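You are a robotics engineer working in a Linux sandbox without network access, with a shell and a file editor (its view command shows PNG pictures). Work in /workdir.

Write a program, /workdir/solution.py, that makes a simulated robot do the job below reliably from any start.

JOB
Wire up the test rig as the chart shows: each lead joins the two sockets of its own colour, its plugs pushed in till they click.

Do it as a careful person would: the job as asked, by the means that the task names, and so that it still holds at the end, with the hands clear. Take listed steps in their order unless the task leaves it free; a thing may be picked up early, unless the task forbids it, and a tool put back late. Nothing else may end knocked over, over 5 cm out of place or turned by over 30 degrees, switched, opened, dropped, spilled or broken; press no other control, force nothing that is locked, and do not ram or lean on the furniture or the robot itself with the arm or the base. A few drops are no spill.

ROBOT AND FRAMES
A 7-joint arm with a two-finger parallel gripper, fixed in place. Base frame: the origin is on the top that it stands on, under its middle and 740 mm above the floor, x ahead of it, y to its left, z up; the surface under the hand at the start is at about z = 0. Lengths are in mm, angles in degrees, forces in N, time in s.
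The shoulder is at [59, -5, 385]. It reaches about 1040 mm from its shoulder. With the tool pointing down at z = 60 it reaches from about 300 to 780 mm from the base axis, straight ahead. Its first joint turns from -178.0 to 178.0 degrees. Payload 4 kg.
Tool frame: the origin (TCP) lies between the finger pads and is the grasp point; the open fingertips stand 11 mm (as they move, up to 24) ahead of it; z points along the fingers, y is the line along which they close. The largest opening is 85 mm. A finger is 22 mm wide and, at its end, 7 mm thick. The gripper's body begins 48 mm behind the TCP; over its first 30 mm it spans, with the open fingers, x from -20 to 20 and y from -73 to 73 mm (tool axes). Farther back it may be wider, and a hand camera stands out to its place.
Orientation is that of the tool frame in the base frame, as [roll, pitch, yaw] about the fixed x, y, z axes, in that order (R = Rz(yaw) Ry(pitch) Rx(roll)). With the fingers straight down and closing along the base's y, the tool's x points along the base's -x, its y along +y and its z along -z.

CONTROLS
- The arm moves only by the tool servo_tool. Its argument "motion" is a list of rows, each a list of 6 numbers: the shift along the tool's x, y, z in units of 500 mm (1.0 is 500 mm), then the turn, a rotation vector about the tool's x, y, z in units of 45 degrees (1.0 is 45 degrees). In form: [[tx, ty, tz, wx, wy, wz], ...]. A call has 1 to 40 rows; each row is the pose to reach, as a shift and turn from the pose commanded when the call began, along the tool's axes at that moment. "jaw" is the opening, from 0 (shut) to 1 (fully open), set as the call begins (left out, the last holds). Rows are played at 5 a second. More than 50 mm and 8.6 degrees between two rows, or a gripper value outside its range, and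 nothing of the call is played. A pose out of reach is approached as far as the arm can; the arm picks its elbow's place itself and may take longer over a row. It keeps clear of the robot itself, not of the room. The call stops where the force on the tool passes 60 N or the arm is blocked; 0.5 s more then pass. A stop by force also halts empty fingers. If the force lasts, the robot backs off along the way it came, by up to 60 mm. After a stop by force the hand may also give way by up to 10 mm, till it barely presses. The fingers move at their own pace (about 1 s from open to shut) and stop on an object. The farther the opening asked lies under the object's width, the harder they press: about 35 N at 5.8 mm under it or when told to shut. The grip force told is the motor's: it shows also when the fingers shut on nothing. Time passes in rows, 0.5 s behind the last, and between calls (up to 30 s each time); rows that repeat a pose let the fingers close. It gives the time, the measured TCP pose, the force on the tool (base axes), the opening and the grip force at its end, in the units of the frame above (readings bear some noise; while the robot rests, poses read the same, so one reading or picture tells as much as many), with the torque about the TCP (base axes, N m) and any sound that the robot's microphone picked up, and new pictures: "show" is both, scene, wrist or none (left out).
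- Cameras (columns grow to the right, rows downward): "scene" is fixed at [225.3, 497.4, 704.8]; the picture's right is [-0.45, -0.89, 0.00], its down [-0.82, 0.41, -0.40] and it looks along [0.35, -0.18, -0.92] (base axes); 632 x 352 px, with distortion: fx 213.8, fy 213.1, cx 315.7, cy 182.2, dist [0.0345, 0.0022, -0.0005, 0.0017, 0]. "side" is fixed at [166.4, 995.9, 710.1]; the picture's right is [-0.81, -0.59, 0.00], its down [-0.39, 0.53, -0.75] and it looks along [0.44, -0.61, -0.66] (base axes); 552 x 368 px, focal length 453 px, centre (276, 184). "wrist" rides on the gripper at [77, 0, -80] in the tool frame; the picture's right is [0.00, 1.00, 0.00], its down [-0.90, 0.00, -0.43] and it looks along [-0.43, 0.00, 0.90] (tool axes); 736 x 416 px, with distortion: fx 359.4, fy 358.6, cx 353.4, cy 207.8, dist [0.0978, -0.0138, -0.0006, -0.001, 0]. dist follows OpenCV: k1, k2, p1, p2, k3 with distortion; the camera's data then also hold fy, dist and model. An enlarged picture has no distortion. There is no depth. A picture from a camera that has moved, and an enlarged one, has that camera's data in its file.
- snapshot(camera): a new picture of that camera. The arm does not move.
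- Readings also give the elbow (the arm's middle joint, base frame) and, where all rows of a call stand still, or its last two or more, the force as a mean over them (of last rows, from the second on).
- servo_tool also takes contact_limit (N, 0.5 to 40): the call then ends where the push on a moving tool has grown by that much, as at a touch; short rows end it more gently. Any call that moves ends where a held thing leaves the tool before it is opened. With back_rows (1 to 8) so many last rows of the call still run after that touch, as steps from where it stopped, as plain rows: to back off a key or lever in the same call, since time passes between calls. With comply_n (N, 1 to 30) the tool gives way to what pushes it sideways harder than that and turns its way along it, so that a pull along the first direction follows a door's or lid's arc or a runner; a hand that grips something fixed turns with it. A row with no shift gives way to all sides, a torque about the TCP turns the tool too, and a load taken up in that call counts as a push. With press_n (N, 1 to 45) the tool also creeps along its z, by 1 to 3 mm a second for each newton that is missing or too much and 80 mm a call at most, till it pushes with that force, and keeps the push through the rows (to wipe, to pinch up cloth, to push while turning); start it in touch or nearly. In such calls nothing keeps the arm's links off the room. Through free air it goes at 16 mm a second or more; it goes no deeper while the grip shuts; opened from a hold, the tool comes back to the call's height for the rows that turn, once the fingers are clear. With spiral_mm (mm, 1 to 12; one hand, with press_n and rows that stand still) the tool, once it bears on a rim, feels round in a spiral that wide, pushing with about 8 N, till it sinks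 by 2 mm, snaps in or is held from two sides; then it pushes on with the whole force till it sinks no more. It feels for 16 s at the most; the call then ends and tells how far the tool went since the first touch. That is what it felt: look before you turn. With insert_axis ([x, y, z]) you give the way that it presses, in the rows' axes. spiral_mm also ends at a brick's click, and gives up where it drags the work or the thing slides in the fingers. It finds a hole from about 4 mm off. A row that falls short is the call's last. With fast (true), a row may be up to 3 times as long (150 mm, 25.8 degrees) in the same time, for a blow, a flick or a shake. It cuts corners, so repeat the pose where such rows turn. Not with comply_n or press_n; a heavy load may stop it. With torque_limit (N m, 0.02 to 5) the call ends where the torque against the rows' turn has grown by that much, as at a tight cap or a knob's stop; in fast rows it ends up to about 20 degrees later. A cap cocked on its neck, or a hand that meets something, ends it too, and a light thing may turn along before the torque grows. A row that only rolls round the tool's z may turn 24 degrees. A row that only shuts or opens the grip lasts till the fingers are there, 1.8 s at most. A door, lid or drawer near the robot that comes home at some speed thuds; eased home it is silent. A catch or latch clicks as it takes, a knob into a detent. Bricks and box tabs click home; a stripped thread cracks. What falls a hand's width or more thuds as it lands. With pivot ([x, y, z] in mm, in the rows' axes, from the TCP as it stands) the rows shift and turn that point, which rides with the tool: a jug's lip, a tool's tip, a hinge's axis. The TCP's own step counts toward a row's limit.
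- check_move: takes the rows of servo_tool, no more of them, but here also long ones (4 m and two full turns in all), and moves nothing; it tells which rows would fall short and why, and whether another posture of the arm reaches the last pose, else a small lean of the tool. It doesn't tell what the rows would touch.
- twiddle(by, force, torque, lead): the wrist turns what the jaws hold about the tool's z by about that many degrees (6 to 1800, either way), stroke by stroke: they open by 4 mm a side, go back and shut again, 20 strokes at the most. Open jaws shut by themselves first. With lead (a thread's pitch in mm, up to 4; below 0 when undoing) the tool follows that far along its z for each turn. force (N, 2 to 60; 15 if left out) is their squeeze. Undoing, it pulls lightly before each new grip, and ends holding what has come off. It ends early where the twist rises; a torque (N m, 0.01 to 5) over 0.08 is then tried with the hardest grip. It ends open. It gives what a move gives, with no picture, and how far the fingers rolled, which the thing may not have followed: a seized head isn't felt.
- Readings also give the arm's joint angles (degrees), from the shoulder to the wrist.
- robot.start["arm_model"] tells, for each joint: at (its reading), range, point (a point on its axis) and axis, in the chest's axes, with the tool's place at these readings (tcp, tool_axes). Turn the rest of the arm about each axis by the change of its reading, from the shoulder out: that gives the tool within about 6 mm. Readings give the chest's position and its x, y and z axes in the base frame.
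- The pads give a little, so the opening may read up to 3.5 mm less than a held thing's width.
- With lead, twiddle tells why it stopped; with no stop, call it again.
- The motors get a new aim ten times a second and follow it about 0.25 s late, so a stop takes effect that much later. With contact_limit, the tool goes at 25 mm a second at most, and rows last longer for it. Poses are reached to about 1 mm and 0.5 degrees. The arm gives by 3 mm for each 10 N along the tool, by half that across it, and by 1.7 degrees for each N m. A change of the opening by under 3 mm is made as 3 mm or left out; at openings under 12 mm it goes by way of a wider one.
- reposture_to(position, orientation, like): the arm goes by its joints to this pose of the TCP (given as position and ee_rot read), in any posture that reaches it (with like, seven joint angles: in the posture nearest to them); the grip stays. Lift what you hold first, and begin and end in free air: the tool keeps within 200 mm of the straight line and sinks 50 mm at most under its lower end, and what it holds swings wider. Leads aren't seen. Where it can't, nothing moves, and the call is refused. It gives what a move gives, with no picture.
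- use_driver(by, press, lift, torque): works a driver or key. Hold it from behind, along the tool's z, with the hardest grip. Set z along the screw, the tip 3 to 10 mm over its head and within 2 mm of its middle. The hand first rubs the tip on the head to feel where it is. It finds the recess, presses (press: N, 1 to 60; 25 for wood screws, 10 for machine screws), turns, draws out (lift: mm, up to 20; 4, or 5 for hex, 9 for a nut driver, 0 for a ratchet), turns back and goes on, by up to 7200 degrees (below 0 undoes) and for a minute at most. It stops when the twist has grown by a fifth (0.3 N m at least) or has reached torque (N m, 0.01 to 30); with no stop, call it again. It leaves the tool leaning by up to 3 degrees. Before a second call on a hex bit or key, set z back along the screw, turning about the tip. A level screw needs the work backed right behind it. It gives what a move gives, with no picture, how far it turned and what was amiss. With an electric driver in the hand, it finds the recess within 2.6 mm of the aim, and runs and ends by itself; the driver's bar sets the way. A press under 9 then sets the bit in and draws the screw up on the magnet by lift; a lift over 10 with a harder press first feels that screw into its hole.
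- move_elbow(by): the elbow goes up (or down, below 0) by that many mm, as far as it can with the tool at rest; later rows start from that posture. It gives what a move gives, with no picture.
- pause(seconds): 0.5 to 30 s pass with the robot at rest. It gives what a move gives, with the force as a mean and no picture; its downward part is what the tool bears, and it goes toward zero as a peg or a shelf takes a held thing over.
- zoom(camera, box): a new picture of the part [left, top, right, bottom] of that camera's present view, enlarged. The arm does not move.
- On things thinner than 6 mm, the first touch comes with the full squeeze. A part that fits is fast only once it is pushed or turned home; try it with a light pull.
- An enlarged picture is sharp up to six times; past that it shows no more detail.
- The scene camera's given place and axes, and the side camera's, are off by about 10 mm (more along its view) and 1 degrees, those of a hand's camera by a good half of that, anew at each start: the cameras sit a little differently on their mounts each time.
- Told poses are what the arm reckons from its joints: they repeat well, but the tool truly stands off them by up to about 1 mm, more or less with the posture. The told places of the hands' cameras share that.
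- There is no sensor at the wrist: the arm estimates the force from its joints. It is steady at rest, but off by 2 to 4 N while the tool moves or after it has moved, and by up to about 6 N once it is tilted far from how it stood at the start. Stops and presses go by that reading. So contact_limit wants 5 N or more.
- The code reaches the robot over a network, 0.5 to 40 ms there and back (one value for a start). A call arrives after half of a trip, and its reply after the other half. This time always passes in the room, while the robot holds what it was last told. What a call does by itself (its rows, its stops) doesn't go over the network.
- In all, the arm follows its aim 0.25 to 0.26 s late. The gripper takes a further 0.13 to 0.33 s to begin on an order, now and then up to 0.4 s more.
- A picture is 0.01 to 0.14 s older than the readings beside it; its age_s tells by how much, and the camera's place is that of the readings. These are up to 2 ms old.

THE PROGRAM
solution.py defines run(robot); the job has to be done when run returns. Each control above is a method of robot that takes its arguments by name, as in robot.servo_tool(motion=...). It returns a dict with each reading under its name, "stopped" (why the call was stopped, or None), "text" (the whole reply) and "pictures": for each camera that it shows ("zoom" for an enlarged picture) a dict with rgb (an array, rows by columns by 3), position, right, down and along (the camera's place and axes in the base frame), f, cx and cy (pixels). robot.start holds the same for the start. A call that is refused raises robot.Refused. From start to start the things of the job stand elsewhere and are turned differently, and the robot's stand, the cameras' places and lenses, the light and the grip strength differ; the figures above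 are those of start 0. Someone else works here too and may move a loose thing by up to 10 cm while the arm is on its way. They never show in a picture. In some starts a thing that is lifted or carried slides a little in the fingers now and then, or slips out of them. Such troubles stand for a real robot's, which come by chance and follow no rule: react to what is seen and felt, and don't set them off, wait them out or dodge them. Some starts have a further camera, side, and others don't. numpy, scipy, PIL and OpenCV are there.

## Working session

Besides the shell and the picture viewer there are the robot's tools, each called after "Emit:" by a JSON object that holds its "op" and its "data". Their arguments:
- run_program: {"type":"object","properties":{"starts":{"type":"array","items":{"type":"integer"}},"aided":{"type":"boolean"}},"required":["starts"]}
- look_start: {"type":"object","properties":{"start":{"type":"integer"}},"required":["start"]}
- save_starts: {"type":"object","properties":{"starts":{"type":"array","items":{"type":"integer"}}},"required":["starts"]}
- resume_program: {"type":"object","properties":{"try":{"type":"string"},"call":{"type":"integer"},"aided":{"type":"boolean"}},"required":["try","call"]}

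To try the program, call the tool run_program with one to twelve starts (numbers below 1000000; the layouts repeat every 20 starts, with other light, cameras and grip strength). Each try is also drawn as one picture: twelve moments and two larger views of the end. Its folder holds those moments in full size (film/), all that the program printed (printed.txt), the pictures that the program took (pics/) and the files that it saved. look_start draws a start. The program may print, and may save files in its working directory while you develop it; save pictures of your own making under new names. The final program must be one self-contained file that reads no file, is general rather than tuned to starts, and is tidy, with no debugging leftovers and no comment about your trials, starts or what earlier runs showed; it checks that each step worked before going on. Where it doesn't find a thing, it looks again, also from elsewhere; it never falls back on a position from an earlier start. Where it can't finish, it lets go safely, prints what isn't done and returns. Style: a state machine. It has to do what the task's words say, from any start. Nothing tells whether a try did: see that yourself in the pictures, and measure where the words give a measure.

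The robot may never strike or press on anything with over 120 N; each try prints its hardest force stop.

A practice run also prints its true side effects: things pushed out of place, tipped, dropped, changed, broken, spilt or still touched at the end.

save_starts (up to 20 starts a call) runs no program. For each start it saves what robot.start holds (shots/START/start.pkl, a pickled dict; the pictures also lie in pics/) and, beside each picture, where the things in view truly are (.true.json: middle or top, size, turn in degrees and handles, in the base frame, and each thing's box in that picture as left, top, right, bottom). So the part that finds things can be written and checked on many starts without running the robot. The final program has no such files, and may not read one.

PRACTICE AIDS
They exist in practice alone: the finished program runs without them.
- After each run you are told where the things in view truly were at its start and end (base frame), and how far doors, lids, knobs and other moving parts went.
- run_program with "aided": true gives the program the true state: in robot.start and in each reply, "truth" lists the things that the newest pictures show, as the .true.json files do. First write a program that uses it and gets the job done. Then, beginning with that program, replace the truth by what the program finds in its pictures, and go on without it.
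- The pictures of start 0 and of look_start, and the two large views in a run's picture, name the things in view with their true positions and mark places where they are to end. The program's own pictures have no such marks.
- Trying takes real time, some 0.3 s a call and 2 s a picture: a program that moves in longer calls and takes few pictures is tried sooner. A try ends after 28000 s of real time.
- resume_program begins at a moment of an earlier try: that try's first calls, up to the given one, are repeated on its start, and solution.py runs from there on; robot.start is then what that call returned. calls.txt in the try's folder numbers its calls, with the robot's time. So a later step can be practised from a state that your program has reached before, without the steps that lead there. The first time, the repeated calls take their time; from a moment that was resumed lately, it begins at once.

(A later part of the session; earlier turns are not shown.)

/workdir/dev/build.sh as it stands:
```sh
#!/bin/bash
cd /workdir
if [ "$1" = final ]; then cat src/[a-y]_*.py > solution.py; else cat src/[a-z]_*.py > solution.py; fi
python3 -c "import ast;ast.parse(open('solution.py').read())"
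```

```bash
cd /workdir && for r in 025_start27 024_start27; do grep "measure_seating" runs/$r/log.txt | tail -1; grep -c "heard snap" runs/$r/log.txt; grep -c "heard pop" runs/$r/log.txt; done; dev/build.sh final; wc -l solution.py; awk 'length>120' solution.py | wc -l; grep -n "open(\|pickle\|truth\|LOG\|print(" solution.py; grep -n -i "start [0-9]\|trial\|earlier run\|debug\|TODO" solution.py; sed -n 1,24p solution.py; md5sum solution.py
```

```text
     measure_seating [116, 117, 118, 119, 120] r160:0.4/-0 r66:0.3/-1 y-66:0.0/-0 g-22:0.3/-0 b260:0.6/0 b22:0.3/-1 y-160:0.0/-1 g-260:-0.0/-1
8
0
     measure_seating [153, 154, 155, 156, 157] r160:0.4/-0 r66:0.5/-1 y-66:0.2/-1 g-22:0.5/-1 b260:0.5/-0 b22:0.2/-1 y-160:0.2/-2 g-260:0.2/1
8
0
1464 solution.py
0
1448:            print("Not done: the rig's sockets were not found, and no lead is plugged in.")
1452:                print(f"Not done: a plug of the {socket.colour} lead is not {'home' if socket.filled else 'in'}.")
1462:            print(f"Fault in {state.__name__}: {fault!r}")
"""Wire up the test rig: each lead joins the two sockets of its own colour.

The sockets are measured with the hand camera, whose mount is calibrated on
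them.  Each lead is then lifted by one plug till it hangs free of the others,
and its far end is laid in the open.  Either plug in turn is measured in the
fingers and pushed in till it clicks.  The bench is looked over anew after each
step, and at the end every plug's seating is measured.

Lengths are in mm, angles in degrees, forces in N.
"""
import collections
import functools
import itertools
from dataclasses import dataclass

import cv2
import numpy as np
from scipy.optimize import least_squares
from scipy.spatial import ConvexHull, cKDTree
from scipy.spatial.transform import Rotation
from scipy.special import expit

UP = np.array([0.0, 0.0, 1.0])
HUES = {"red": 2, "yellow": 44, "green": 133, "blue": 218}
74b4ec094de01f92a7ad91d5eae67b3b  solution.py
```

Emit:
{"op": "run_program", "data": {"starts": [1000,2101,3202,4303,5404,6505,7606,8707,9808,10909], "aided": false}}

```text
start 1000: the program ran to its end; ended at 565 s after 345 calls; force stops 0; side effects: none; picture: runs/026_start1000/film.png
truly, at the start (base frame, mm): blue lead middle [262.0, 544.0, 1.0]; blue plug middle [299.0, 446.0, 6.0], turned -178.0 degrees; blue plug middle [231.0, 443.0, 6.0], turned -178.0 degrees; red lead middle [523.0, 522.0, 3.0]; red plug middle [544.0, 420.0, 6.0], turned 172.0 degrees; red plug middle [476.0, 428.0, 6.0], turned 172.0 degrees; yellow lead middle [684.0, 564.0, -2.0]; yellow plug middle [702.0, 461.0, 6.0], turned 171.0 degrees; yellow plug middle [634.0, 471.0, 6.0], turned 171.0 degrees; green lead middle [455.0, 463.0, 3.0]; green plug middle [476.0, 360.0, 6.0], turned 172.0 degrees; green plug middle [408.0, 369.0, 6.0], turned 172.0 degrees; wiring chart middle [442.0, 40.0, 133.0], turned 162.0 degrees
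truly, at the end (base frame, mm): blue lead middle [612.0, 396.0, 23.0]; blue plug middle [730.0, 313.0, 40.0], turned -179.0 degrees; blue plug middle [492.0, 313.0, 41.0], turned -180.0 degrees; red lead middle [584.0, 409.0, 17.0]; red plug middle [630.0, 313.0, 40.0], turned -180.0 degrees; red plug middle [536.0, 313.0, 40.0], turned -180.0 degrees; yellow lead middle [354.0, 410.0, 20.0]; yellow plug middle [404.0, 313.0, 40.0], turned -180.0 degrees; yellow plug middle [310.0, 313.0, 40.0], turned -180.0 degrees; green lead middle [328.0, 394.0, 16.0]; green plug middle [448.0, 313.0, 40.0], turned -180.0 degrees; green plug middle [210.0, 313.0, 40.0], turned 180.0 degrees; wiring chart middle [442.0, 40.0, 133.0], turned 162.0 degrees

start 2101: the program ran to its end; ended at 637 s after 382 calls; force stops 0; side effects: none; picture: runs/026_start2101/film.png
truly, at the start (base frame, mm): blue lead middle [144.0, 453.0, 3.0]; blue plug middle [199.0, 364.0, 6.0], turned -167.0 degrees; blue plug middle [132.0, 349.0, 6.0], turned -167.0 degrees; red lead middle [447.0, 516.0, 4.0]; red plug middle [479.0, 411.0, 6.0], turned 178.0 degrees; red plug middle [401.0, 423.0, 9.0], turned 174.0 degrees; yellow lead middle [586.0, 439.0, 3.0]; yellow plug middle [586.0, 334.0, 6.0], turned 161.0 degrees; yellow plug middle [520.0, 356.0, 6.0], turned 161.0 degrees; green lead middle [354.0, 467.0, 3.0]; green plug middle [344.0, 362.0, 6.0], turned 155.0 degrees; green plug middle [281.0, 392.0, 6.0], turned 155.0 degrees
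truly, at the end (base frame, mm): blue lead middle [507.0, 396.0, 23.0]; blue plug middle [630.0, 313.0, 40.0], turned -179.0 degrees; blue plug middle [392.0, 313.0, 40.0], turned 180.0 degrees; red lead middle [485.0, 409.0, 16.0]; red plug middle [530.0, 313.0, 40.0], turned -179.0 degrees; red plug middle [436.0, 313.0, 40.0], turned -180.0 degrees; yellow lead middle [257.0, 410.0, 19.0]; yellow plug middle [304.0, 313.0, 40.0], turned -180.0 degrees; yellow plug middle [210.0, 313.0, 40.0], turned -180.0 degrees; green lead middle [228.0, 394.0, 16.0]; green plug middle [348.0, 313.0, 40.0], turned -180.0 degrees; green plug middle [110.0, 313.0, 40.0], turned 180.0 degrees; wiring chart middle [472.0, 41.0, 133.0], turned -160.0 degrees

start 3202: the program ran to its end; ended at 683 s after 433 calls; force stops 1, the hardest at 60 N; side effects: none; picture: runs/026_start3202/film.png
truly, at the start (base frame, mm): blue lead middle [281.0, 507.0, 4.0]; blue plug middle [292.0, 402.0, 7.0], turned 167.0 degrees; blue plug middle [223.0, 419.0, 6.0], turned 165.0 degrees; red lead middle [520.0, 471.0, 3.0]; red plug middle [560.0, 374.0, 6.0], turned -177.0 degrees; red plug middle [491.0, 370.0, 6.0], turned -177.0 degrees; yellow lead middle [685.0, 510.0, 3.0]; yellow plug middle [705.0, 407.0, 6.0], turned 171.0 degrees; yellow plug middle [636.0, 417.0, 6.0], turned 172.0 degrees; green lead middle [362.0, 449.0, 3.0]; green plug middle [399.0, 350.0, 6.0], turned -179.0 degrees; green plug middle [329.0, 348.0, 6.0], turned -179.0 degrees; wiring chart middle [386.0, 54.0, 133.0], turned -167.0 degrees
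truly, at the end (base frame, mm): blue lead middle [606.0, 396.0, 23.0]; blue plug middle [730.0, 313.0, 40.0], turned -178.0 degrees; blue plug middle [492.0, 313.0, 40.0], turned 180.0 degrees; red lead middle [586.0, 409.0, 17.0]; red plug middle [630.0, 313.0, 40.0], turned -180.0 degrees; red plug middle [536.0, 313.0, 40.0], turned 180.0 degrees; yellow lead middle [358.0, 410.0, 20.0]; yellow plug middle [404.0, 313.0, 40.0], turned -180.0 degrees; yellow plug middle [310.0, 313.0, 40.0], turned 180.0 degrees; green lead middle [328.0, 394.0, 17.0]; green plug middle [448.0, 313.0, 40.0], turned -180.0 degrees; green plug middle [210.0, 313.0, 40.0], turned 180.0 degrees

start 4303: the program ran to its end; ended at 598 s after 379 calls; force stops 0; side effects: none; picture: runs/026_start4303/film.png
truly, at the start (base frame, mm): blue lead middle [253.0, 473.0, 3.0]; blue plug middle [279.0, 371.0, 6.0], turned 175.0 degrees; blue plug middle [210.0, 377.0, 6.0], turned 175.0 degrees; red lead middle [535.0, 460.0, 3.0]; red plug middle [542.0, 363.0, 6.0], turned 179.0 degrees; red plug middle [472.0, 364.0, 6.0], turned 179.0 degrees; yellow lead middle [726.0, 539.0, 1.0]; yellow plug middle [736.0, 435.0, 6.0], turned 166.0 degrees; yellow plug middle [669.0, 451.0, 6.0], turned 166.0 degrees; green lead middle [446.0, 529.0, 2.0]; green plug middle [474.0, 428.0, 6.0], turned 176.0 degrees; green plug middle [405.0, 433.0, 6.0], turned 176.0 degrees
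truly, at the end (base frame, mm): blue lead middle [612.0, 397.0, 24.0]; blue plug middle [730.0, 313.0, 40.0], turned -179.0 degrees; blue plug middle [492.0, 314.0, 41.0], turned -180.0 degrees; red lead middle [602.0, 409.0, 18.0]; red plug middle [630.0, 314.0, 41.0], turned -179.0 degrees; red plug middle [536.0, 313.0, 40.0], turned -180.0 degrees; yellow lead middle [355.0, 410.0, 20.0]; yellow plug middle [404.0, 313.0, 40.0], turned -180.0 degrees; yellow plug middle [310.0, 313.0, 40.0], turned -180.0 degrees; green lead middle [328.0, 394.0, 16.0]; green plug middle [448.0, 313.0, 40.0], turned -180.0 degrees; green plug middle [210.0, 313.0, 40.0], turned 180.0 degrees; wiring chart middle [409.0, 32.0, 133.0], turned 170.0 degrees

start 5404: the program ran to its end; ended at 570 s after 353 calls; force stops 0; side effects: none; picture: runs/026_start5404/film.png
truly, at the start (base frame, mm): blue lead middle [187.0, 476.0, 3.0]; blue plug middle [161.0, 374.0, 6.0], turned 147.0 degrees; blue plug middle [103.0, 412.0, 6.0], turned 147.0 degrees; red lead middle [486.0, 492.0, 3.0]; red plug middle [485.0, 384.0, 6.0], turned 157.0 degrees; red plug middle [422.0, 411.0, 6.0], turned 157.0 degrees; yellow lead middle [609.0, 520.0, 2.0]; yellow plug middle [597.0, 416.0, 6.0], turned 154.0 degrees; yellow plug middle [534.0, 446.0, 6.0], turned 154.0 degrees; green lead middle [315.0, 462.0, 3.0]; green plug middle [353.0, 364.0, 6.0], turned -178.0 degrees; green plug middle [283.0, 362.0, 6.0], turned -178.0 degrees
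truly, at the end (base frame, mm): blue lead middle [509.0, 396.0, 23.0]; blue plug middle [630.0, 313.0, 40.0], turned -179.0 degrees; blue plug middle [392.0, 313.0, 40.0], turned 180.0 degrees; red lead middle [480.0, 409.0, 17.0]; red plug middle [530.0, 313.0, 40.0], turned -180.0 degrees; red plug middle [436.0, 313.0, 40.0], turned 180.0 degrees; yellow lead middle [257.0, 410.0, 19.0]; yellow plug middle [304.0, 313.0, 40.0], turned -180.0 degrees; yellow plug middle [210.0, 313.0, 40.0], turned -180.0 degrees; green lead middle [229.0, 394.0, 16.0]; green plug middle [348.0, 313.0, 40.0], turned -180.0 degrees; green plug middle [110.0, 313.0, 40.0], turned 180.0 degrees; wiring chart middle [369.0, 96.0, 133.0], turned -180.0 degrees

start 6505: the program ran to its end; ended at 527 s after 318 calls; force stops 0; side effects: none; picture: runs/026_start6505/film.png
truly, at the start (base frame, mm): blue lead middle [117.0, 502.0, 3.0]; blue plug middle [162.0, 408.0, 6.0], turned -174.0 degrees; blue plug middle [93.0, 400.0, 6.0], turned -174.0 degrees; red lead middle [433.0, 509.0, 3.0]; red plug middle [454.0, 406.0, 6.0], turned 172.0 degrees; red plug middle [386.0, 415.0, 6.0], turned 172.0 degrees; yellow lead middle [585.0, 492.0, 3.0]; yellow plug middle [626.0, 395.0, 6.0], turned -176.0 degrees; yellow plug middle [557.0, 391.0, 6.0], turned -176.0 degrees; green lead middle [248.0, 447.0, 3.0]; green plug middle [282.0, 347.0, 6.0], turned 179.0 degrees; green plug middle [212.0, 348.0, 6.0], turned 179.0 degrees; wiring chart middle [403.0, 61.0, 133.0], turned -177.0 degrees
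truly, at the end (base frame, mm): blue lead middle [508.0, 396.0, 23.0]; blue plug middle [630.0, 313.0, 40.0], turned -179.0 degrees; blue plug middle [392.0, 313.0, 40.0], turned 180.0 degrees; red lead middle [481.0, 409.0, 17.0]; red plug middle [530.0, 313.0, 40.0], turned -180.0 degrees; red plug middle [436.0, 313.0, 40.0], turned -180.0 degrees; yellow lead middle [258.0, 410.0, 19.0]; yellow plug middle [304.0, 313.0, 40.0], turned -180.0 degrees; yellow plug middle [210.0, 313.0, 40.0], turned 180.0 degrees; green lead middle [228.0, 394.0, 16.0]; green plug middle [348.0, 313.0, 40.0], turned -180.0 degrees; green plug middle [110.0, 313.0, 40.0], turned 180.0 degrees; wiring chart middle [403.0, 61.0, 133.0], turned -177.0 degrees

start 7606: the program ran to its end; ended at 574 s after 343 calls; force stops 0; side effects: none; picture: runs/026_start7606/film.png
truly, at the start (base frame, mm): blue lead middle [209.0, 514.0, 2.0]; blue plug middle [246.0, 416.0, 6.0], turned -178.0 degrees; blue plug middle [177.0, 414.0, 6.0], turned -178.0 degrees; red lead middle [492.0, 482.0, 3.0]; red plug middle [540.0, 387.0, 6.0], turned -172.0 degrees; red plug middle [471.0, 380.0, 6.0], turned -172.0 degrees; yellow lead middle [740.0, 454.0, 3.0]; yellow plug middle [746.0, 350.0, 6.0], turned 164.0 degrees; yellow plug middle [679.0, 369.0, 6.0], turned 164.0 degrees; green lead middle [392.0, 500.0, 4.0]; green plug middle [416.0, 400.0, 6.0], turned 179.0 degrees; green plug middle [360.0, 401.0, 6.0], turned 178.0 degrees; scrap tray middle [-210.0, 439.0, 15.0], turned 180.0 degrees
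truly, at the end (base frame, mm): blue lead middle [607.0, 396.0, 23.0]; blue plug middle [730.0, 313.0, 40.0], turned -179.0 degrees; blue plug middle [492.0, 313.0, 40.0], turned 180.0 degrees; red lead middle [586.0, 409.0, 17.0]; red plug middle [630.0, 313.0, 40.0], turned -180.0 degrees; red plug middle [536.0, 313.0, 40.0], turned -180.0 degrees; yellow lead middle [355.0, 410.0, 19.0]; yellow plug middle [404.0, 313.0, 40.0], turned -180.0 degrees; yellow plug middle [310.0, 313.0, 40.0], turned -180.0 degrees; green lead middle [329.0, 394.0, 16.0]; green plug middle [448.0, 313.0, 40.0], turned -179.0 degrees; green plug middle [210.0, 313.0, 40.0], turned 180.0 degrees

start 8707: the program ran to its end; ended at 569 s after 343 calls; force stops 0; side effects: none; picture: runs/026_start8707/film.png
truly, at the start (base frame, mm): blue lead middle [229.0, 557.0, -1.0]; blue plug middle [280.0, 459.0, 6.0], turned -169.0 degrees; blue plug middle [198.0, 458.0, 7.0], turned -177.0 degrees; red lead middle [416.0, 492.0, 3.0]; red plug middle [431.0, 390.0, 6.0], turned 166.0 degrees; red plug middle [362.0, 400.0, 6.0], turned 171.0 degrees; yellow lead middle [527.0, 502.0, 4.0]; yellow plug middle [597.0, 428.0, 6.0], turned -153.0 degrees; yellow plug middle [550.0, 402.0, 6.0], turned -150.0 degrees; green lead middle [205.0, 446.0, 3.0]; green plug middle [258.0, 355.0, 6.0], turned -169.0 degrees; green plug middle [190.0, 342.0, 6.0], turned -169.0 degrees; wiring chart middle [457.0, 49.0, 133.0], turned -174.0 degrees
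truly, at the end (base frame, mm): blue lead middle [507.0, 396.0, 23.0]; blue plug middle [630.0, 313.0, 40.0], turned -179.0 degrees; blue plug middle [392.0, 313.0, 40.0], turned 180.0 degrees; red lead middle [485.0, 409.0, 17.0]; red plug middle [530.0, 313.0, 40.0], turned -180.0 degrees; red plug middle [436.0, 313.0, 40.0], turned -180.0 degrees; yellow lead middle [257.0, 410.0, 19.0]; yellow plug middle [304.0, 313.0, 40.0], turned -180.0 degrees; yellow plug middle [210.0, 313.0, 40.0], turned -180.0 degrees; green lead middle [229.0, 393.0, 16.0]; green plug middle [348.0, 313.0, 40.0], turned -180.0 degrees; green plug middle [110.0, 313.0, 40.0], turned 180.0 degrees; wiring chart middle [457.0, 49.0, 133.0], turned -174.0 degrees

start 9808: the program ran to its end; ended at 604 s after 379 calls; force stops 0; side effects: none; picture: runs/026_start9808/film.png
truly, at the start (base frame, mm): blue lead middle [234.0, 449.0, 3.0]; blue plug middle [304.0, 371.0, 6.0], turned -157.0 degrees; blue plug middle [240.0, 344.0, 6.0], turned -157.0 degrees; red lead middle [541.0, 450.0, 3.0]; red plug middle [584.0, 354.0, 6.0], turned -175.0 degrees; red plug middle [516.0, 349.0, 6.0], turned -176.0 degrees; yellow lead middle [632.0, 486.0, 4.0]; yellow plug middle [690.0, 397.0, 6.0], turned -163.0 degrees; yellow plug middle [623.0, 382.0, 7.0], turned -168.0 degrees; green lead middle [413.0, 468.0, 3.0]; green plug middle [426.0, 363.0, 6.0], turned 168.0 degrees; green plug middle [358.0, 378.0, 6.0], turned 168.0 degrees; wiring chart middle [405.0, 38.0, 133.0], turned -174.0 degrees
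truly, at the end (base frame, mm): blue lead middle [607.0, 396.0, 23.0]; blue plug middle [730.0, 313.0, 40.0], turned -180.0 degrees; blue plug middle [492.0, 313.0, 40.0], turned 180.0 degrees; red lead middle [588.0, 409.0, 16.0]; red plug middle [630.0, 313.0, 40.0], turned -180.0 degrees; red plug middle [536.0, 313.0, 40.0], turned -180.0 degrees; yellow lead middle [356.0, 410.0, 20.0]; yellow plug middle [404.0, 313.0, 41.0], turned -179.0 degrees; yellow plug middle [310.0, 313.0, 40.0], turned -180.0 degrees; green lead middle [331.0, 394.0, 17.0]; green plug middle [448.0, 314.0, 41.0], turned -180.0 degrees; green plug middle [210.0, 313.0, 40.0], turned 180.0 degrees

start 10909: the program ran to its end; ended at 597 s after 364 calls; force stops 0; side effects: none; picture: runs/026_start10909/film.png
truly, at the start (base frame, mm): blue lead middle [237.0, 518.0, 2.0]; blue plug middle [254.0, 414.0, 6.0], turned 171.0 degrees; blue plug middle [186.0, 425.0, 6.0], turned 171.0 degrees; red lead middle [472.0, 506.0, 4.0]; red plug middle [537.0, 417.0, 6.0], turned -164.0 degrees; red plug middle [466.0, 406.0, 6.0], turned -160.0 degrees; yellow lead middle [706.0, 455.0, 3.0]; yellow plug middle [712.0, 351.0, 6.0], turned 164.0 degrees; yellow plug middle [645.0, 369.0, 6.0], turned 164.0 degrees; green lead middle [377.0, 450.0, 4.0]; green plug middle [382.0, 343.0, 6.0], turned 168.0 degrees; green plug middle [321.0, 364.0, 6.0], turned 165.0 degrees; wiring chart middle [405.0, 13.0, 133.0], turned 168.0 degrees
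truly, at the end (base frame, mm): blue lead middle [607.0, 396.0, 23.0]; blue plug middle [730.0, 313.0, 40.0], turned -179.0 degrees; blue plug middle [492.0, 313.0, 40.0], turned -180.0 degrees; red lead middle [584.0, 409.0, 16.0]; red plug middle [630.0, 313.0, 40.0], turned -180.0 degrees; red plug middle [536.0, 313.0, 40.0], turned -180.0 degrees; yellow lead middle [356.0, 410.0, 19.0]; yellow plug middle [404.0, 313.0, 40.0], turned -180.0 degrees; yellow plug middle [310.0, 313.0, 40.0], turned -180.0 degrees; green lead middle [330.0, 394.0, 16.0]; green plug middle [448.0, 313.0, 40.0], turned -179.0 degrees; green plug middle [210.0, 313.0, 40.0], turned 180.0 degrees
```

```bash
cd /workdir; md5sum solution.py; ls runs | tail -15; ls runs/026_start3202; grep -n -i -E "stop|force" runs/026_start3202/calls.txt | head -20; head -5 runs/026_start3202/calls.txt | cut -c1-300
```

```text
74b4ec094de01f92a7ad91d5eae67b3b  solution.py
024_start69
024_start74
025_start27
025_start69
025_start74
026_start1000
026_start10909
026_start2101
026_start3202
026_start4303
026_start5404
026_start6505
026_start7606
026_start8707
026_start9808
calls.txt
film
film.png
pics
printed.txt
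solution.py
1 1.2 s servo_tool
2 1.2 s snapshot
3 5.1 s servo_tool
4 6.5 s servo_tool
5 6.5 s snapshot
```

```bash
cd /workdir; cat src/a_head.py src/b_arm.py
```

```text
"""Wire up the test rig: each lead joins the two sockets of its own colour.

The sockets are measured with the hand camera, whose mount is calibrated on
them.  Each lead is then lifted by one plug till it hangs free of the others,
and its far end is laid in the open.  Either plug in turn is measured in the
fingers and pushed in till it clicks.  The bench is looked over anew after each
step, and at the end every plug's seating is measured.

Lengths are in mm, angles in degrees, forces in N.
"""
import collections
import functools
import itertools
from dataclasses import dataclass

import cv2
import numpy as np
from scipy.optimize import least_squares
from scipy.spatial import ConvexHull, cKDTree
from scipy.spatial.transform import Rotation
from scipy.special import expit

UP = np.array([0.0, 0.0, 1.0])
HUES = {"red": 2, "yellow": 44, "green": 133, "blue": 218}

# A plug, along its axis from the middle of its body towards the pin.
BODY_HALF, BODY_RADIUS = 14.0, 6.0
COLLAR_FROM, COLLAR_RADIUS = 5.5, 6.5
PLUG_HALF = 24.0
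LYING_HEIGHT, LYING_PITCH = 6.4, 1.4

# A lead.  Held by one plug at HANG_HEIGHT, it just touches the bench, HANG_OUT behind that plug.
CORD_RADIUS, CORD_LENGTH = 2.0, 345.0
HANG_HEIGHT, HANG_OUT = 365.0, 72.0

# The rig.
RING_DIAMETER = 27.0
SOCKET_HEIGHT, LATCH_GAP = 40.0, 2.0
MODULE_HEIGHT, FITTINGS_HEIGHT, FITTINGS_SETBACK = 66.0, 126.0, 8.0

# The hand.
FINGER_TIP, PAD_HALF = 24.0, 11.0
FULL_OPENING, GRIP_OPENING = 85.0, 22.0
REACH = (265.0, 718.0)


# ---------------------------------------------------------------- geometry

def unit(v):
    v = np.asarray(v, float)
    return v / np.linalg.norm(v, axis=-1, keepdims=True)


def wrap(angle):
    return (angle + 180.0) % 360.0 - 180.0


def bearing(v):
    return float(np.degrees(np.arctan2(v[1], v[0])))


def direction(heading, pitch=0.0):
    h, p = np.broadcast_arrays(np.radians(heading), np.radians(pitch))
    return np.stack([np.cos(h) * np.cos(p), np.sin(h) * np.cos(p), np.sin(p)], -1)


def turn(rotvec):
    return Rotation.from_rotvec(rotvec, degrees=True).as_matrix()


def tool_axes(heading, lean=0.0, roll=0.0):
    """Fingers down, camera side towards heading.  lean tips the wrist to the
    camera's side; roll then turns the tool about the level line of heading."""
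    x = direction(heading, -lean)
    z = direction(heading, -lean - 90.0)
    return turn(direction(heading) * roll) @ np.column_stack([x, np.cross(z, x), z])


@dataclass
class Pose:
    position: np.ndarray
    axes: np.ndarray

    def shifted(self, by):
        return Pose(self.position + by, self.axes)

    def to_base(self, points):
        return self.position + np.asarray(points) @ self.axes.T

    def to_local(self, points):
        return (np.asarray(points) - self.position) @ self.axes


@dataclass(eq=False)
class Plug:
    colour: str
    centre: np.ndarray
    axis: np.ndarray
    score: float = 0.0

    @property
    def tip(self):
        return self.centre + PLUG_HALF * self.axis

    @property
    def pitch(self):
        return float(np.degrees(np.arcsin(self.axis[2])))

    def in_base(self, pose):
        return Plug(self.colour, pose.to_base(self.centre), pose.axes @ self.axis, self.score)

    def in_frame(self, pose):
        return Plug(self.colour, pose.to_local(self.centre), self.axis @ pose.axes, self.score)


# --------------------------------------------------------------------- arm

class Arm:
    """Moves the tool through base-frame poses and keeps the newest reading."""

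    ROW_SHIFT, ROW_TURN, MAX_ROWS, MAX_CALLS = 45.0, 8.0, 40, 5

    def __init__(self, robot):
        self.robot = robot
        self.note(robot.start)
        self.aim = self.pose
        model = robot.start["arm_model"]
        points = np.array(model["point"])
        self.shoulder = np.array(robot.start["chest position"]) + points[1]
        self.hand_length = np.linalg.norm(points[5] - model["tcp"])

    def note(self, reading):
        self.reading = reading
        axes = Rotation.from_euler("xyz", reading["ee_rot"], degrees=True).as_matrix()
        self.pose = Pose(np.array(reading["position"], float), axes)

    @property
    def heading(self):
        return bearing(self.pose.axes[:, 0])

    @property
    def opening(self):
        return self.reading["grip_width"]

    @property
    def clicked(self):
        return any(sound in str(self.reading.get("heard")) for sound in ("snap", "click"))

    def in_reach(self, pose):
        wrist = pose.position - self.hand_length * pose.axes[:, 2]
        return REACH[0] <= np.linalg.norm(wrist - self.shoulder) <= REACH[1]

    def wrist_roll(self, pose):
        """The last joint's angle at pose, and the tool's turn that leads there."""
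        swing = wrap(bearing(pose.position - self.shoulder)
                     - bearing(self.pose.position - self.shoulder))
        now = self.reading["joint angles"][-1]
        then = wrap(now + bearing(pose.axes[:, 0]) - self.heading - swing)
        return then, then - now + swing

    def upright(self, place, heading, lean=0.0, rolls_only=False):
        """The reachable pose place(axes) that is tilted least from the one asked."""
        tilts = itertools.product([0] if rolls_only else range(-36, 37, 3), range(-36, 37, 2))
        for more, roll in sorted(tilts, key=lambda tilt: np.hypot(*tilt)):
            axes = tool_axes(heading, lean + more, roll)
            pose = Pose(place(axes), axes)
            if self.in_reach(pose):
                return pose
        return None

    def path_to(self, goal, step):
        """Poses along a straight line, turning the way that the wrist allows."""
        start = self.aim
        spin = self.wrist_roll(goal)[1]
        rest = Rotation.from_matrix((turn(UP * spin) @ start.axes).T @ goal.axes).as_rotvec(degrees=True)
        shift = goal.position - start.position
        count = int(np.ceil(max(np.linalg.norm(shift) / step,
                                (abs(spin) + np.linalg.norm(rest)) / self.ROW_TURN, 1)))
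        return [Pose(start.position + shift * k, turn(UP * spin * k) @ start.axes @ turn(rest * k))
                for k in np.arange(1, count + 1) / count]

    def play(self, poses, **options):
        start = self.aim
        rows = [[*(start.to_local(pose.position) / 500.0),
                 *(Rotation.from_matrix(start.axes.T @ pose.axes).as_rotvec(degrees=True) / 45.0)]
                for pose in poses]
        self.note(self.robot.servo_tool(motion=[[float(v) for v in row] for row in rows], **options))
        stopped = self.reading["stopped"]
        self.aim = self.pose if stopped or "out of reach" in self.reading["text"] else poses[-1]
        return not stopped

    def move(self, goal, step=ROW_SHIFT, rest=0, **options):
        """Goes straight to goal; tells whether it got there without a stop."""
        for _ in range(self.MAX_CALLS):
            path = self.path_to(goal, step)
            spin = np.cumsum([np.degrees(Rotation.from_matrix(a.axes.T @ b.axes).magnitude())
                              for a, b in zip([self.aim] + path, path)])
            count = min(self.MAX_ROWS - rest, int(np.searchsorted(spin, 150.0)))
            if count == len(path):
                return self.play(path + [goal] * rest, **options)
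            if not self.play(path[:count], **options):
                break
        return False

    def reach(self, goal, **options):
        """Moves through free air and tells whether the tool is then at goal."""
        for _ in range(2):
            if not self.move(goal, rest=1, **options):
                return False
            if np.linalg.norm(self.pose.position - goal.position) < 3.0:
                return True
            self.aim = self.pose
        return False

    def rise(self, height, **options):
        """Goes straight up to that height, unless it is above it."""
        here = self.aim
        return self.move(here.shifted(UP * max(height - here.position[2], 0.0)), **options)

    def set_opening(self, width):
        self.play([self.aim], jaw=width / FULL_OPENING)
```

```bash
cd /workdir; cat src/f_job.py
```

```text
# ----------------------------------------------------------- state machine

class Job:
    """Each state does one step, checks it and gives the next state."""

    TRAVEL_HEIGHT, CLEAR_HEIGHT, LIFT_HEIGHT, CARRY_HEIGHT = 370.0, 150.0, 100.0, 62.0
    HOVER, STAND_OFF = 80.0, 11.0
    HOLE_DEPTH, HOME_DEPTH, GAP_SPREAD = 2.8, 8.0, 0.55
    HOPELESS, MOST_TASKS, MOST_TRIES = 25.0, 40, 3

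    def __init__(self, robot):
        self.robot = robot
        self.arm = Arm(robot)
        self.mount = np.zeros(6)
        self.eye = View(robot.start["pictures"]["wrist"]).told
        self.eye = Pose(self.arm.pose.to_local(self.eye.position), self.arm.pose.axes.T @ self.eye.axes)
        self.rig = self.bench = None
        self.task = self.grip = self.held = self.ready = None
        self.socket_views, self.history, self.proud = [], [], []
        self.failures = collections.Counter()

    def again(self, state):
        """Counts a failure of the state, and gives the state for another try while any are left."""
        self.failures[state.__name__] += 1
        return state if self.failures[state.__name__] < self.MOST_TRIES else self.finish

    # Looking.

    def look(self):
        picture = self.robot.snapshot(camera="wrist")["pictures"]["wrist"]
        return View(picture, self.mount, (self.arm.pose, self.arm.opening))

    def look_at(self, target, distance, heading, lean, **options):
        """Brings the hand camera to that distance from target and takes a picture."""
        for more in (0.0, 40.0, 80.0):
            reach = self.eye.to_base([0.0, 0.0, distance + more])
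            pose = self.arm.upright(lambda axes: target - axes @ reach, heading, lean)
            if pose and (self.rig is None or self.rig.room(pose.to_base(HAND)) > 15.0):
                self.arm.reach(pose, **options)
                return [self.look()]
        return []

    def look_along(self, stops, height, distance, swing=0.0):
        """Pictures of the stops (along, out, lean), beginning at the end of the row that the hand is nearer to."""
        rig = self.rig
        return [view for *spot, lean in sorted(stops, reverse=bool(rig.flat(self.arm.pose.position)[0] > 0))
                for view in self.look_at(rig.above(spot, height), distance, rig.heading + swing, lean, jaw=1.0)]

    def look_between_fingers(self):
        camera = Pose(self.eye.to_base(self.mount[:3]), self.eye.axes @ turn(self.mount[3:]))
        ends = camera.to_local([[34.0, 0.0, 24.0], [-50.0, 0.0, 16.0]])
        lens = self.robot.start["pictures"]["wrist"]
        (left, top), (right, bottom) = ends[:, :2] / ends[:, 2:] * lens["f"] + (lens["cx"], lens["cy"])
        middle = (left + right) / 2.0
        box = [int(v) for v in (middle - 60.0, top, middle + 60.0, min(bottom, lens["rgb"].shape[0]))]
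        picture = self.robot.zoom(camera="wrist", box=box)["pictures"]["zoom"]
        return View(picture, self.mount, (self.arm.pose, self.arm.opening - 1.5))

    def enlarged(self, camera):
        height, width = self.robot.start["pictures"][camera]["rgb"].shape[:2]
        for left, top in itertools.product((0.0, 0.28, 0.56), repeat=2):
            box = [int(v) for v in (left * width, top * height, (left + 0.44) * width, (top + 0.44) * height)]
            yield View(self.robot.zoom(camera=camera, box=box)["pictures"]["zoom"])

    def searching_views(self):
        yield self.look()
        for _ in range(2):
            self.arm.move(Pose(self.arm.aim.position, tool_axes(self.arm.heading - 120.0)), rest=1)
            yield self.look()
        for camera in ("scene", "side"):
            if camera in self.robot.start["pictures"]:
                yield from self.enlarged(camera)

    def read_bench(self, views, colours=HUES):
        """The loose plugs and the cords that the views show."""
        rig = self.rig
        plugs = [plug for plug in find_plugs(views, colours) if rig.flat(plug.centre)[1] > 3.0
                 and all(np.linalg.norm(plug.tip - socket.centre) > 22.0 for socket in rig.sockets)]
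        for view in views:
            rig.hide_rings(view)
        cords = {colour: cord_points(views, colour) for colour in HUES}
        return Bench(plugs, {colour: points[rig.flat(points)[:, 1] > 0.0] for colour, points in cords.items()})

    # Deciding.

    def effort(self, task):
        """How hard the task's grip is; it grows with each earlier try at the same place."""
        grip = plan_grip(self.arm, self.rig, self.bench, task)
        tries = sum(np.linalg.norm(old.plug.centre - task.plug.centre) < 15.0 for old in self.history)
        return grip.cost + 2.0 * tries if grip else np.inf

    def best_task(self):
        best, least = None, self.HOPELESS
        for cost, task in sorted(next_tasks(self.arm, self.rig, self.bench, self.history), key=lambda pair: pair[0]):
            if cost < least and (total := cost + 0.5 * self.effort(task)) < least:
                best, least = task, total
        return best

    def begin(self, task):
        self.task = task
        self.history.append(Task(**vars(task)))
        self.failures["align"] = self.failures["look_over"] = 0
        return self.approach

    # Moving with a plug.

    def bring(self, spot, height, level=True):
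        """Takes the held plug over the spot; tells whether nothing held it back."""
        pose = carrying_pose(self.arm, self.held, self.rig.above(spot, height), self.rig.heading, level)
        return pose is not None and self.arm.move(pose, step=15.0, contact_limit=12.0)

    def dangle(self, spot, height, **options):
        """Takes the top of the hanging lead over the spot; tells whether nothing held it back."""
        place = self.rig.above(spot, height)
        pose = self.arm.upright(lambda axes: place - axes @ self.held.centre, self.rig.heading)
        return pose is not None and self.arm.move(pose, step=20.0, **options)

    def press(self, way, force):
        """Pushes the held plug towards the rig, up to that force.  The arm gives under the
        load, so the aim turns and sinks against that and the plug stays level."""
        arm, rig = self.arm, self.rig
        lead = max(way - 8.0, 0.0)
        axes = tool_axes(rig.heading, self.held.pitch + 0.11 * lead, -np.degrees(np.arcsin(arm.aim.axes[2, 1])))
        arm.move(Pose(arm.aim.position - way * rig.normal - 0.05 * lead * UP, axes), step=1.5, contact_limit=force)

    def depth(self):
        """How far the held plug's pin is in the socket."""
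        return (self.task.socket.centre - self.arm.pose.to_base(self.held.tip)) @ self.rig.normal

    def holding(self):
        low, high = (1.5, 7.0) if self.task.kind == HAUL else (10.5, 14.5)
        return low < self.arm.opening < high

    # States.

    def locate(self):
        """Finds the leads, and from them the row of sockets that they point to."""
        tries = self.failures["locate"]
        self.arm.rise(self.TRAVEL_HEIGHT + 50.0 * tries, jaw=1.0)
        plugs = []
        for view in self.searching_views():
            plugs += [plug for plug in find_plugs([view], least=0.8 - 0.05 * tries)
                      if all(np.linalg.norm(plug.centre - other.centre) > 30.0 or plug.colour != other.colour
                             for other in plugs)]
            if len(plugs) < 6 - 2 * tries:
                continue
            middle = np.mean([plug.centre for plug in plugs], 0)
            heading = bearing(-np.mean([plug.axis for plug in plugs], 0))
            above = self.arm.upright(lambda axes: middle + UP * 330.0, heading)
            if above and self.arm.move(above):
                self.rig = rough_rig(self.look_at(middle - 70.0 * direction(heading), 400.0, heading, 12.0))
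            if self.rig:
                return self.survey
        return self.again(self.locate)

    def survey(self):
        """Measures the sockets and the hand camera's mount from many sides; from more, if one is missing."""
        views = self.socket_views
        aside, flatter = ((0.0, 0.0), (45.0, 10.0), (-45.0, -6.0))[self.failures["survey"]]
        for along, distance, swing, lean in ((160, 330, 0, 20), (-160, 330, 0, 20), (-210, 260, -40, 18),
                                             (-250, 230, -5, 35), (-210, 230, 25, 25), (-20, 250, 45, 22),
                                             (-20, 220, 0, 35), (20, 250, -45, 18), (210, 250, -30, 12),
                                             (210, 270, 40, 18), (240, 230, 0, 15)):
            target = self.rig.frame.to_base([along + aside, 0.0, SOCKET_HEIGHT])
            views += self.look_at(target, distance, self.rig.heading + swing, lean + flatter)
            if len(views) > 1 and not self.rig.complete:
                self.rig = rough_rig(views) or self.rig
        rig, mount = calibrate(views)
        if rig is None or not rig.complete:
            return self.again(self.survey)
        self.rig, self.mount = rig, mount
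        return self.look_over

    def look_over(self):
        """Looks over the whole bench and at every socket; from other sides, if the last look gave no task."""
        rig = self.rig
        self.arm.rise(self.CLEAR_HEIGHT)
        swing = (0.0, 35.0, -35.0)[self.failures["look_over"]]
        views = self.look_along([(220, 95, -3), (70, 110, -12), (-70, 95, -3), (-220, 110, -10)],
                                0.0, 330.0 + abs(swing), swing)
        as_expected = all(socket.filled == bool(plug_at_socket(views, rig, socket)) for socket in rig.sockets)
        self.bench = self.read_bench(views)
        return self.choose if as_expected and not rig.wired else self.verify

    def verify(self):
        """Measures from close by whether the plugs in the sockets are home, and presses on those in doubt."""
        rig = self.rig
        views = self.look_along([(240, 15, 0), (120, 25, -8), (0, 15, 5), (-120, 25, -8), (-240, 15, 5)],
                                SOCKET_HEIGHT, 200.0)
        plugs = measure_seating(views, rig)
        for socket in rig.sockets:
            socket.filled = socket in plugs
        gaps = {socket: socket.gap(plug) for socket, plug in plugs.items()}
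        self.proud = [socket for socket in plugs if gaps[socket] > LATCH_GAP]
        latest = itertools.takewhile(lambda task: task.kind == PRESS_HOME, reversed(self.history))
        pressed = [task.socket for task in latest]
        for socket, plug in plugs.items():
            doubtful = gaps[socket] > min(np.median(list(gaps.values())), 0.7) + self.GAP_SPREAD
            if pressed.count(socket) < (self.MOST_TRIES if socket in self.proud else int(doubtful)):
                return self.begin(Task(PRESS_HOME, plug, socket))
        return self.finish if rig.wired else self.choose

    def choose(self):
        """Picks the next task."""
        if len(self.history) >= self.MOST_TASKS:
            return self.finish
        task = self.best_task()
        return self.begin(task) if task else self.again(self.look_over)

    def approach(self):
        """Measures the plug from close by and brings the open fingers over it."""
        arm, rig, task = self.arm, self.rig, self.task
        views = [view for spot in ((-50.0, -20.0, 0.0), (50.0, -20.0, 0.0), (0.0, 50.0, 0.0))
                 for view in self.look_at(task.plug.centre + rig.frame.axes @ spot, 190.0, rig.heading, 0.0, jaw=1.0)]
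        seated = measure_seating(views, rig) if task.seated else {}
        near = self.read_bench(views, [task.plug.colour])
        if task.kind == HAUL:
            near.plugs = cord_pieces(rig, near, task.plug.colour)
        found = [plug for plug in list(seated.values()) or near.plugs
                 if np.linalg.norm(plug.centre - task.plug.centre) < 25.0]
        if not found:
            return self.look_over
        task.plug = min(found, key=lambda plug: np.linalg.norm(plug.centre - task.plug.centre))
        self.grip = plan_grip(arm, rig, near, task)
        if not self.grip or not arm.reach(self.grip.pose.shifted(-self.HOVER * self.grip.pose.axes[:, 2]),
                                          jaw=GRIP_OPENING / FULL_OPENING):
            return self.look_over
        if task.kind != HAUL and not task.seated:
            plug = fit_loose_plug([self.look()], task.plug)
            if plug.score < 0.55 or np.linalg.norm(plug.centre - task.plug.centre) > 4.0:
                return self.look_over
            task.plug = plug
            self.grip = plan_grip(arm, rig, near, task)
        return self.grasp if self.grip else self.look_over

    def grasp(self):
        """Goes down and shuts the fingers."""
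        arm, rig, task, pose = self.arm, self.rig, self.task, self.grip.pose
        arm.move(pose.shifted(-45.0 * pose.axes[:, 2]))
        if not arm.move(pose, step=5.0, rest=1, contact_limit=12.0):
            return self.release
        arm.set_opening(0.0)
        if not self.holding():
            return self.release
        held = task.plug.in_frame(arm.pose)
        self.held = Plug(held.colour, held.centre * (1.0, 0.0, 1.0), direction(180.0, held.pitch))
        if task.kind == PRESS_HOME:
            self.bring((rig.along(task.socket), rig.flat(task.plug.centre)[1]), task.socket.centre[2])
            return self.push
        return self.unplug if task.seated else self.lift

    def unplug(self):
        """Draws the plug straight out of its socket."""
        if not self.arm.move(self.arm.aim.shifted(35.0 * self.rig.normal), step=3.0, contact_limit=22.0):
            return self.release
        self.task.socket.filled = False
        return self.lift

    def lift(self):
        """Takes what the fingers hold straight up, above the other leads."""
        if not self.arm.rise(self.LIFT_HEIGHT + FINGER_TIP, step=8.0, contact_limit=12.0):
            return self.lay_down
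        return self.hoist if self.task.kind in (LAY_IN, HAUL) else self.carry

    def hoist(self):
        """Lifts the lead till it hangs free, which draws it out of the others and lets it untwist."""
        along = self.rig.flat(self.arm.pose.position)[0]
        free = self.dangle((0.75 * along, 100.0), HANG_HEIGHT + 55.0, contact_limit=12.0)
        return self.lay_out if free and self.holding() else self.lay_down

    def lay_out(self):
        """Stands the hanging end on the bench, tips it over and pays out the cord towards the socket."""
        task = self.task
        along = self.rig.along(task.socket)
        way = np.array([np.sign(along - task.spot[0]), 0.0])
        top = task.spot - 35.0 * way - (0.0, HANG_OUT - 5.0)
        if not self.dangle(top, HANG_HEIGHT + 55.0, rest=4, contact_limit=12.0):
            return self.lay_down
        for spot, height in ((top, HANG_HEIGHT), (top + 150.0 * way, 220.0), ((along, 80.0), 90.0)):
            if not self.dangle(spot, height):
                return self.lay_down
        if task.kind == HAUL:
            return self.lay_down
        self.history[-1].laid_out = True
        return self.carry

    def carry(self):
        """Takes the plug to its spot, or to a place before its socket."""
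        rig, task = self.rig, self.task
        if task.kind == PARK:
            self.bring(task.spot, self.CARRY_HEIGHT, level=False)
            return self.lay_down
        middle = np.mean([rig.along(socket) for socket in rig.of_colour(task.socket.colour)])
        goal = (rig.along(task.socket) + 30.0 * np.sign(middle - rig.along(task.socket)), 80.0)
        return self.inspect if self.bring(goal, self.CARRY_HEIGHT) else self.lay_down

    def inspect(self):
        """Measures how the plug now sits in the fingers."""
        if not self.holding():
            return self.lay_down
        held = fit_held_plug(self.look_between_fingers(), self.arm.pose, self.held)
        if held.score < 0.55 or abs(held.pitch) > 30.0:
            return self.lay_down
        self.held = held
        return self.align if firm(held) and can_insert(self.arm, self.rig, held, self.task.socket) else self.lay_down

    def align(self):
        """Sets the pin before the hole, and corrects that by a picture of both."""
        arm, rig, socket = self.arm, self.rig, self.task.socket
        place = socket.centre + (PLUG_HALF + self.STAND_OFF) * rig.normal
        if not self.bring(rig.flat(place), self.CARRY_HEIGHT - 5.0):
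            return self.lay_down
        pose = carrying_pose(arm, self.held, place, rig.heading)
        if pose is None or not arm.move(pose, step=5.0, rest=2):
            return self.lay_down
        offset = hole_offset(self.look_between_fingers(), rig, socket) or 0.0
        error = place + offset * rig.frame.axes[:, 0] - arm.pose.to_base(self.held.centre)
        self.ready = pose.shifted(error - (self.STAND_OFF - 5.0) * rig.normal)
        return self.probe

    def probe(self):
        """Feels gently for the hole.  The camera can't tell where on its line of sight
        the plug sits in the fingers, so a miss is followed by tries along that line."""
        arm, centre = self.arm, self.held.centre
        sight = self.held.tip - self.eye.position
        for deeper in (0.0, 1.8, -1.8, 3.6):
            slide = sight * deeper / sight[2]
            self.held.centre = centre + slide
            if not arm.move(self.ready.shifted(-self.ready.axes @ slide), step=4.0, rest=1) or not self.holding():
                break
            self.press(26.0, 8.0)
            if arm.clicked or self.depth() > self.HOLE_DEPTH:
                return self.push
            arm.move(arm.aim.shifted(5.0 * self.rig.normal))
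        self.held.centre = centre
        return self.back_off

    def push(self):
        """Pushes the plug home, till it clicks."""
        for force in (24.0, 33.0):
            self.press(force + 14.0, force)
            if self.arm.clicked or not self.holding() or self.depth() > self.HOME_DEPTH:
                self.task.socket.filled = self.arm.clicked
                return self.release
        return self.back_off

    def back_off(self):
        """Draws the plug back after a miss, for another try or a new grip."""
        self.failures["align"] += 1
        if not self.arm.move(self.arm.pose.shifted(25.0 * self.rig.normal), step=4.0, contact_limit=14.0):
            return self.release
        self.arm.move(self.arm.aim.shifted(UP * (self.CARRY_HEIGHT - SOCKET_HEIGHT)), step=10.0, contact_limit=12.0)
        return self.carry if self.failures["align"] < 2 else self.lay_down

    def lay_down(self):
        """Lays what the fingers hold on the bench: at the task's spot, or else at a free one near by."""
        arm, rig = self.arm, self.rig
        if arm.opening > 1.5:
            here = rig.flat(arm.pose.to_base(self.held.centre))
            if arm.reading["stopped"] or self.task.socket:
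                back = rig.flat(self.task.plug.centre) - here if arm.reading["stopped"] else np.zeros(2)
                near = here + back * 40.0 / max(np.linalg.norm(back), 40.0)
                self.bring(free_spot(arm, rig, self.bench, self.held.colour, near), self.CARRY_HEIGHT, level=False)
            lowest = min(arm.aim.to_base(FINGERTIPS)[:, 2].min() - 1.5,
                         arm.aim.to_base(self.held.centre)[2] - LYING_HEIGHT)
            arm.move(arm.aim.shifted(-UP * lowest), step=5.0, contact_limit=7.0)
        return self.release

    def release(self):
        """Takes the load off, opens the fingers and leaves along them."""
        arm, self.held = self.arm, None
        if np.linalg.norm(arm.aim.position - arm.pose.position) > 2.0:
            arm.move(arm.pose)
        arm.set_opening(GRIP_OPENING)
        arm.move(arm.aim.shifted(-40.0 * arm.aim.axes[:, 2]), step=20.0)
        return self.look_over

    def recover(self):
        """After a fault: lets go safely, and goes on with a new look."""
        self.arm.aim = self.arm.pose
        if self.held:
            return self.lay_down
        return self.look_over if self.bench else self.locate

    def finish(self):
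        """Takes the hand clear and tells what is left undone."""
        if self.held:
            self.lay_down()
            self.release()
        self.arm.rise(280.0)
        self.arm.set_opening(FULL_OPENING)
        return None

    def report(self):
        if self.bench is None:
            print("Not done: the rig's sockets were not found, and no lead is plugged in.")
            return
        for socket in self.rig.sockets:
            if not socket.filled or socket in self.proud:
                print(f"Not done: a plug of the {socket.colour} lead is not {'home' if socket.filled else 'in'}.")


def run(robot):
    job = Job(robot)
    state = job.locate
    while state:
        try:
            state = state()
        except Exception as fault:
            print(f"Fault in {state.__name__}: {fault!r}")
            state = None if state == job.finish else job.again(job.recover)
    job.report()
```

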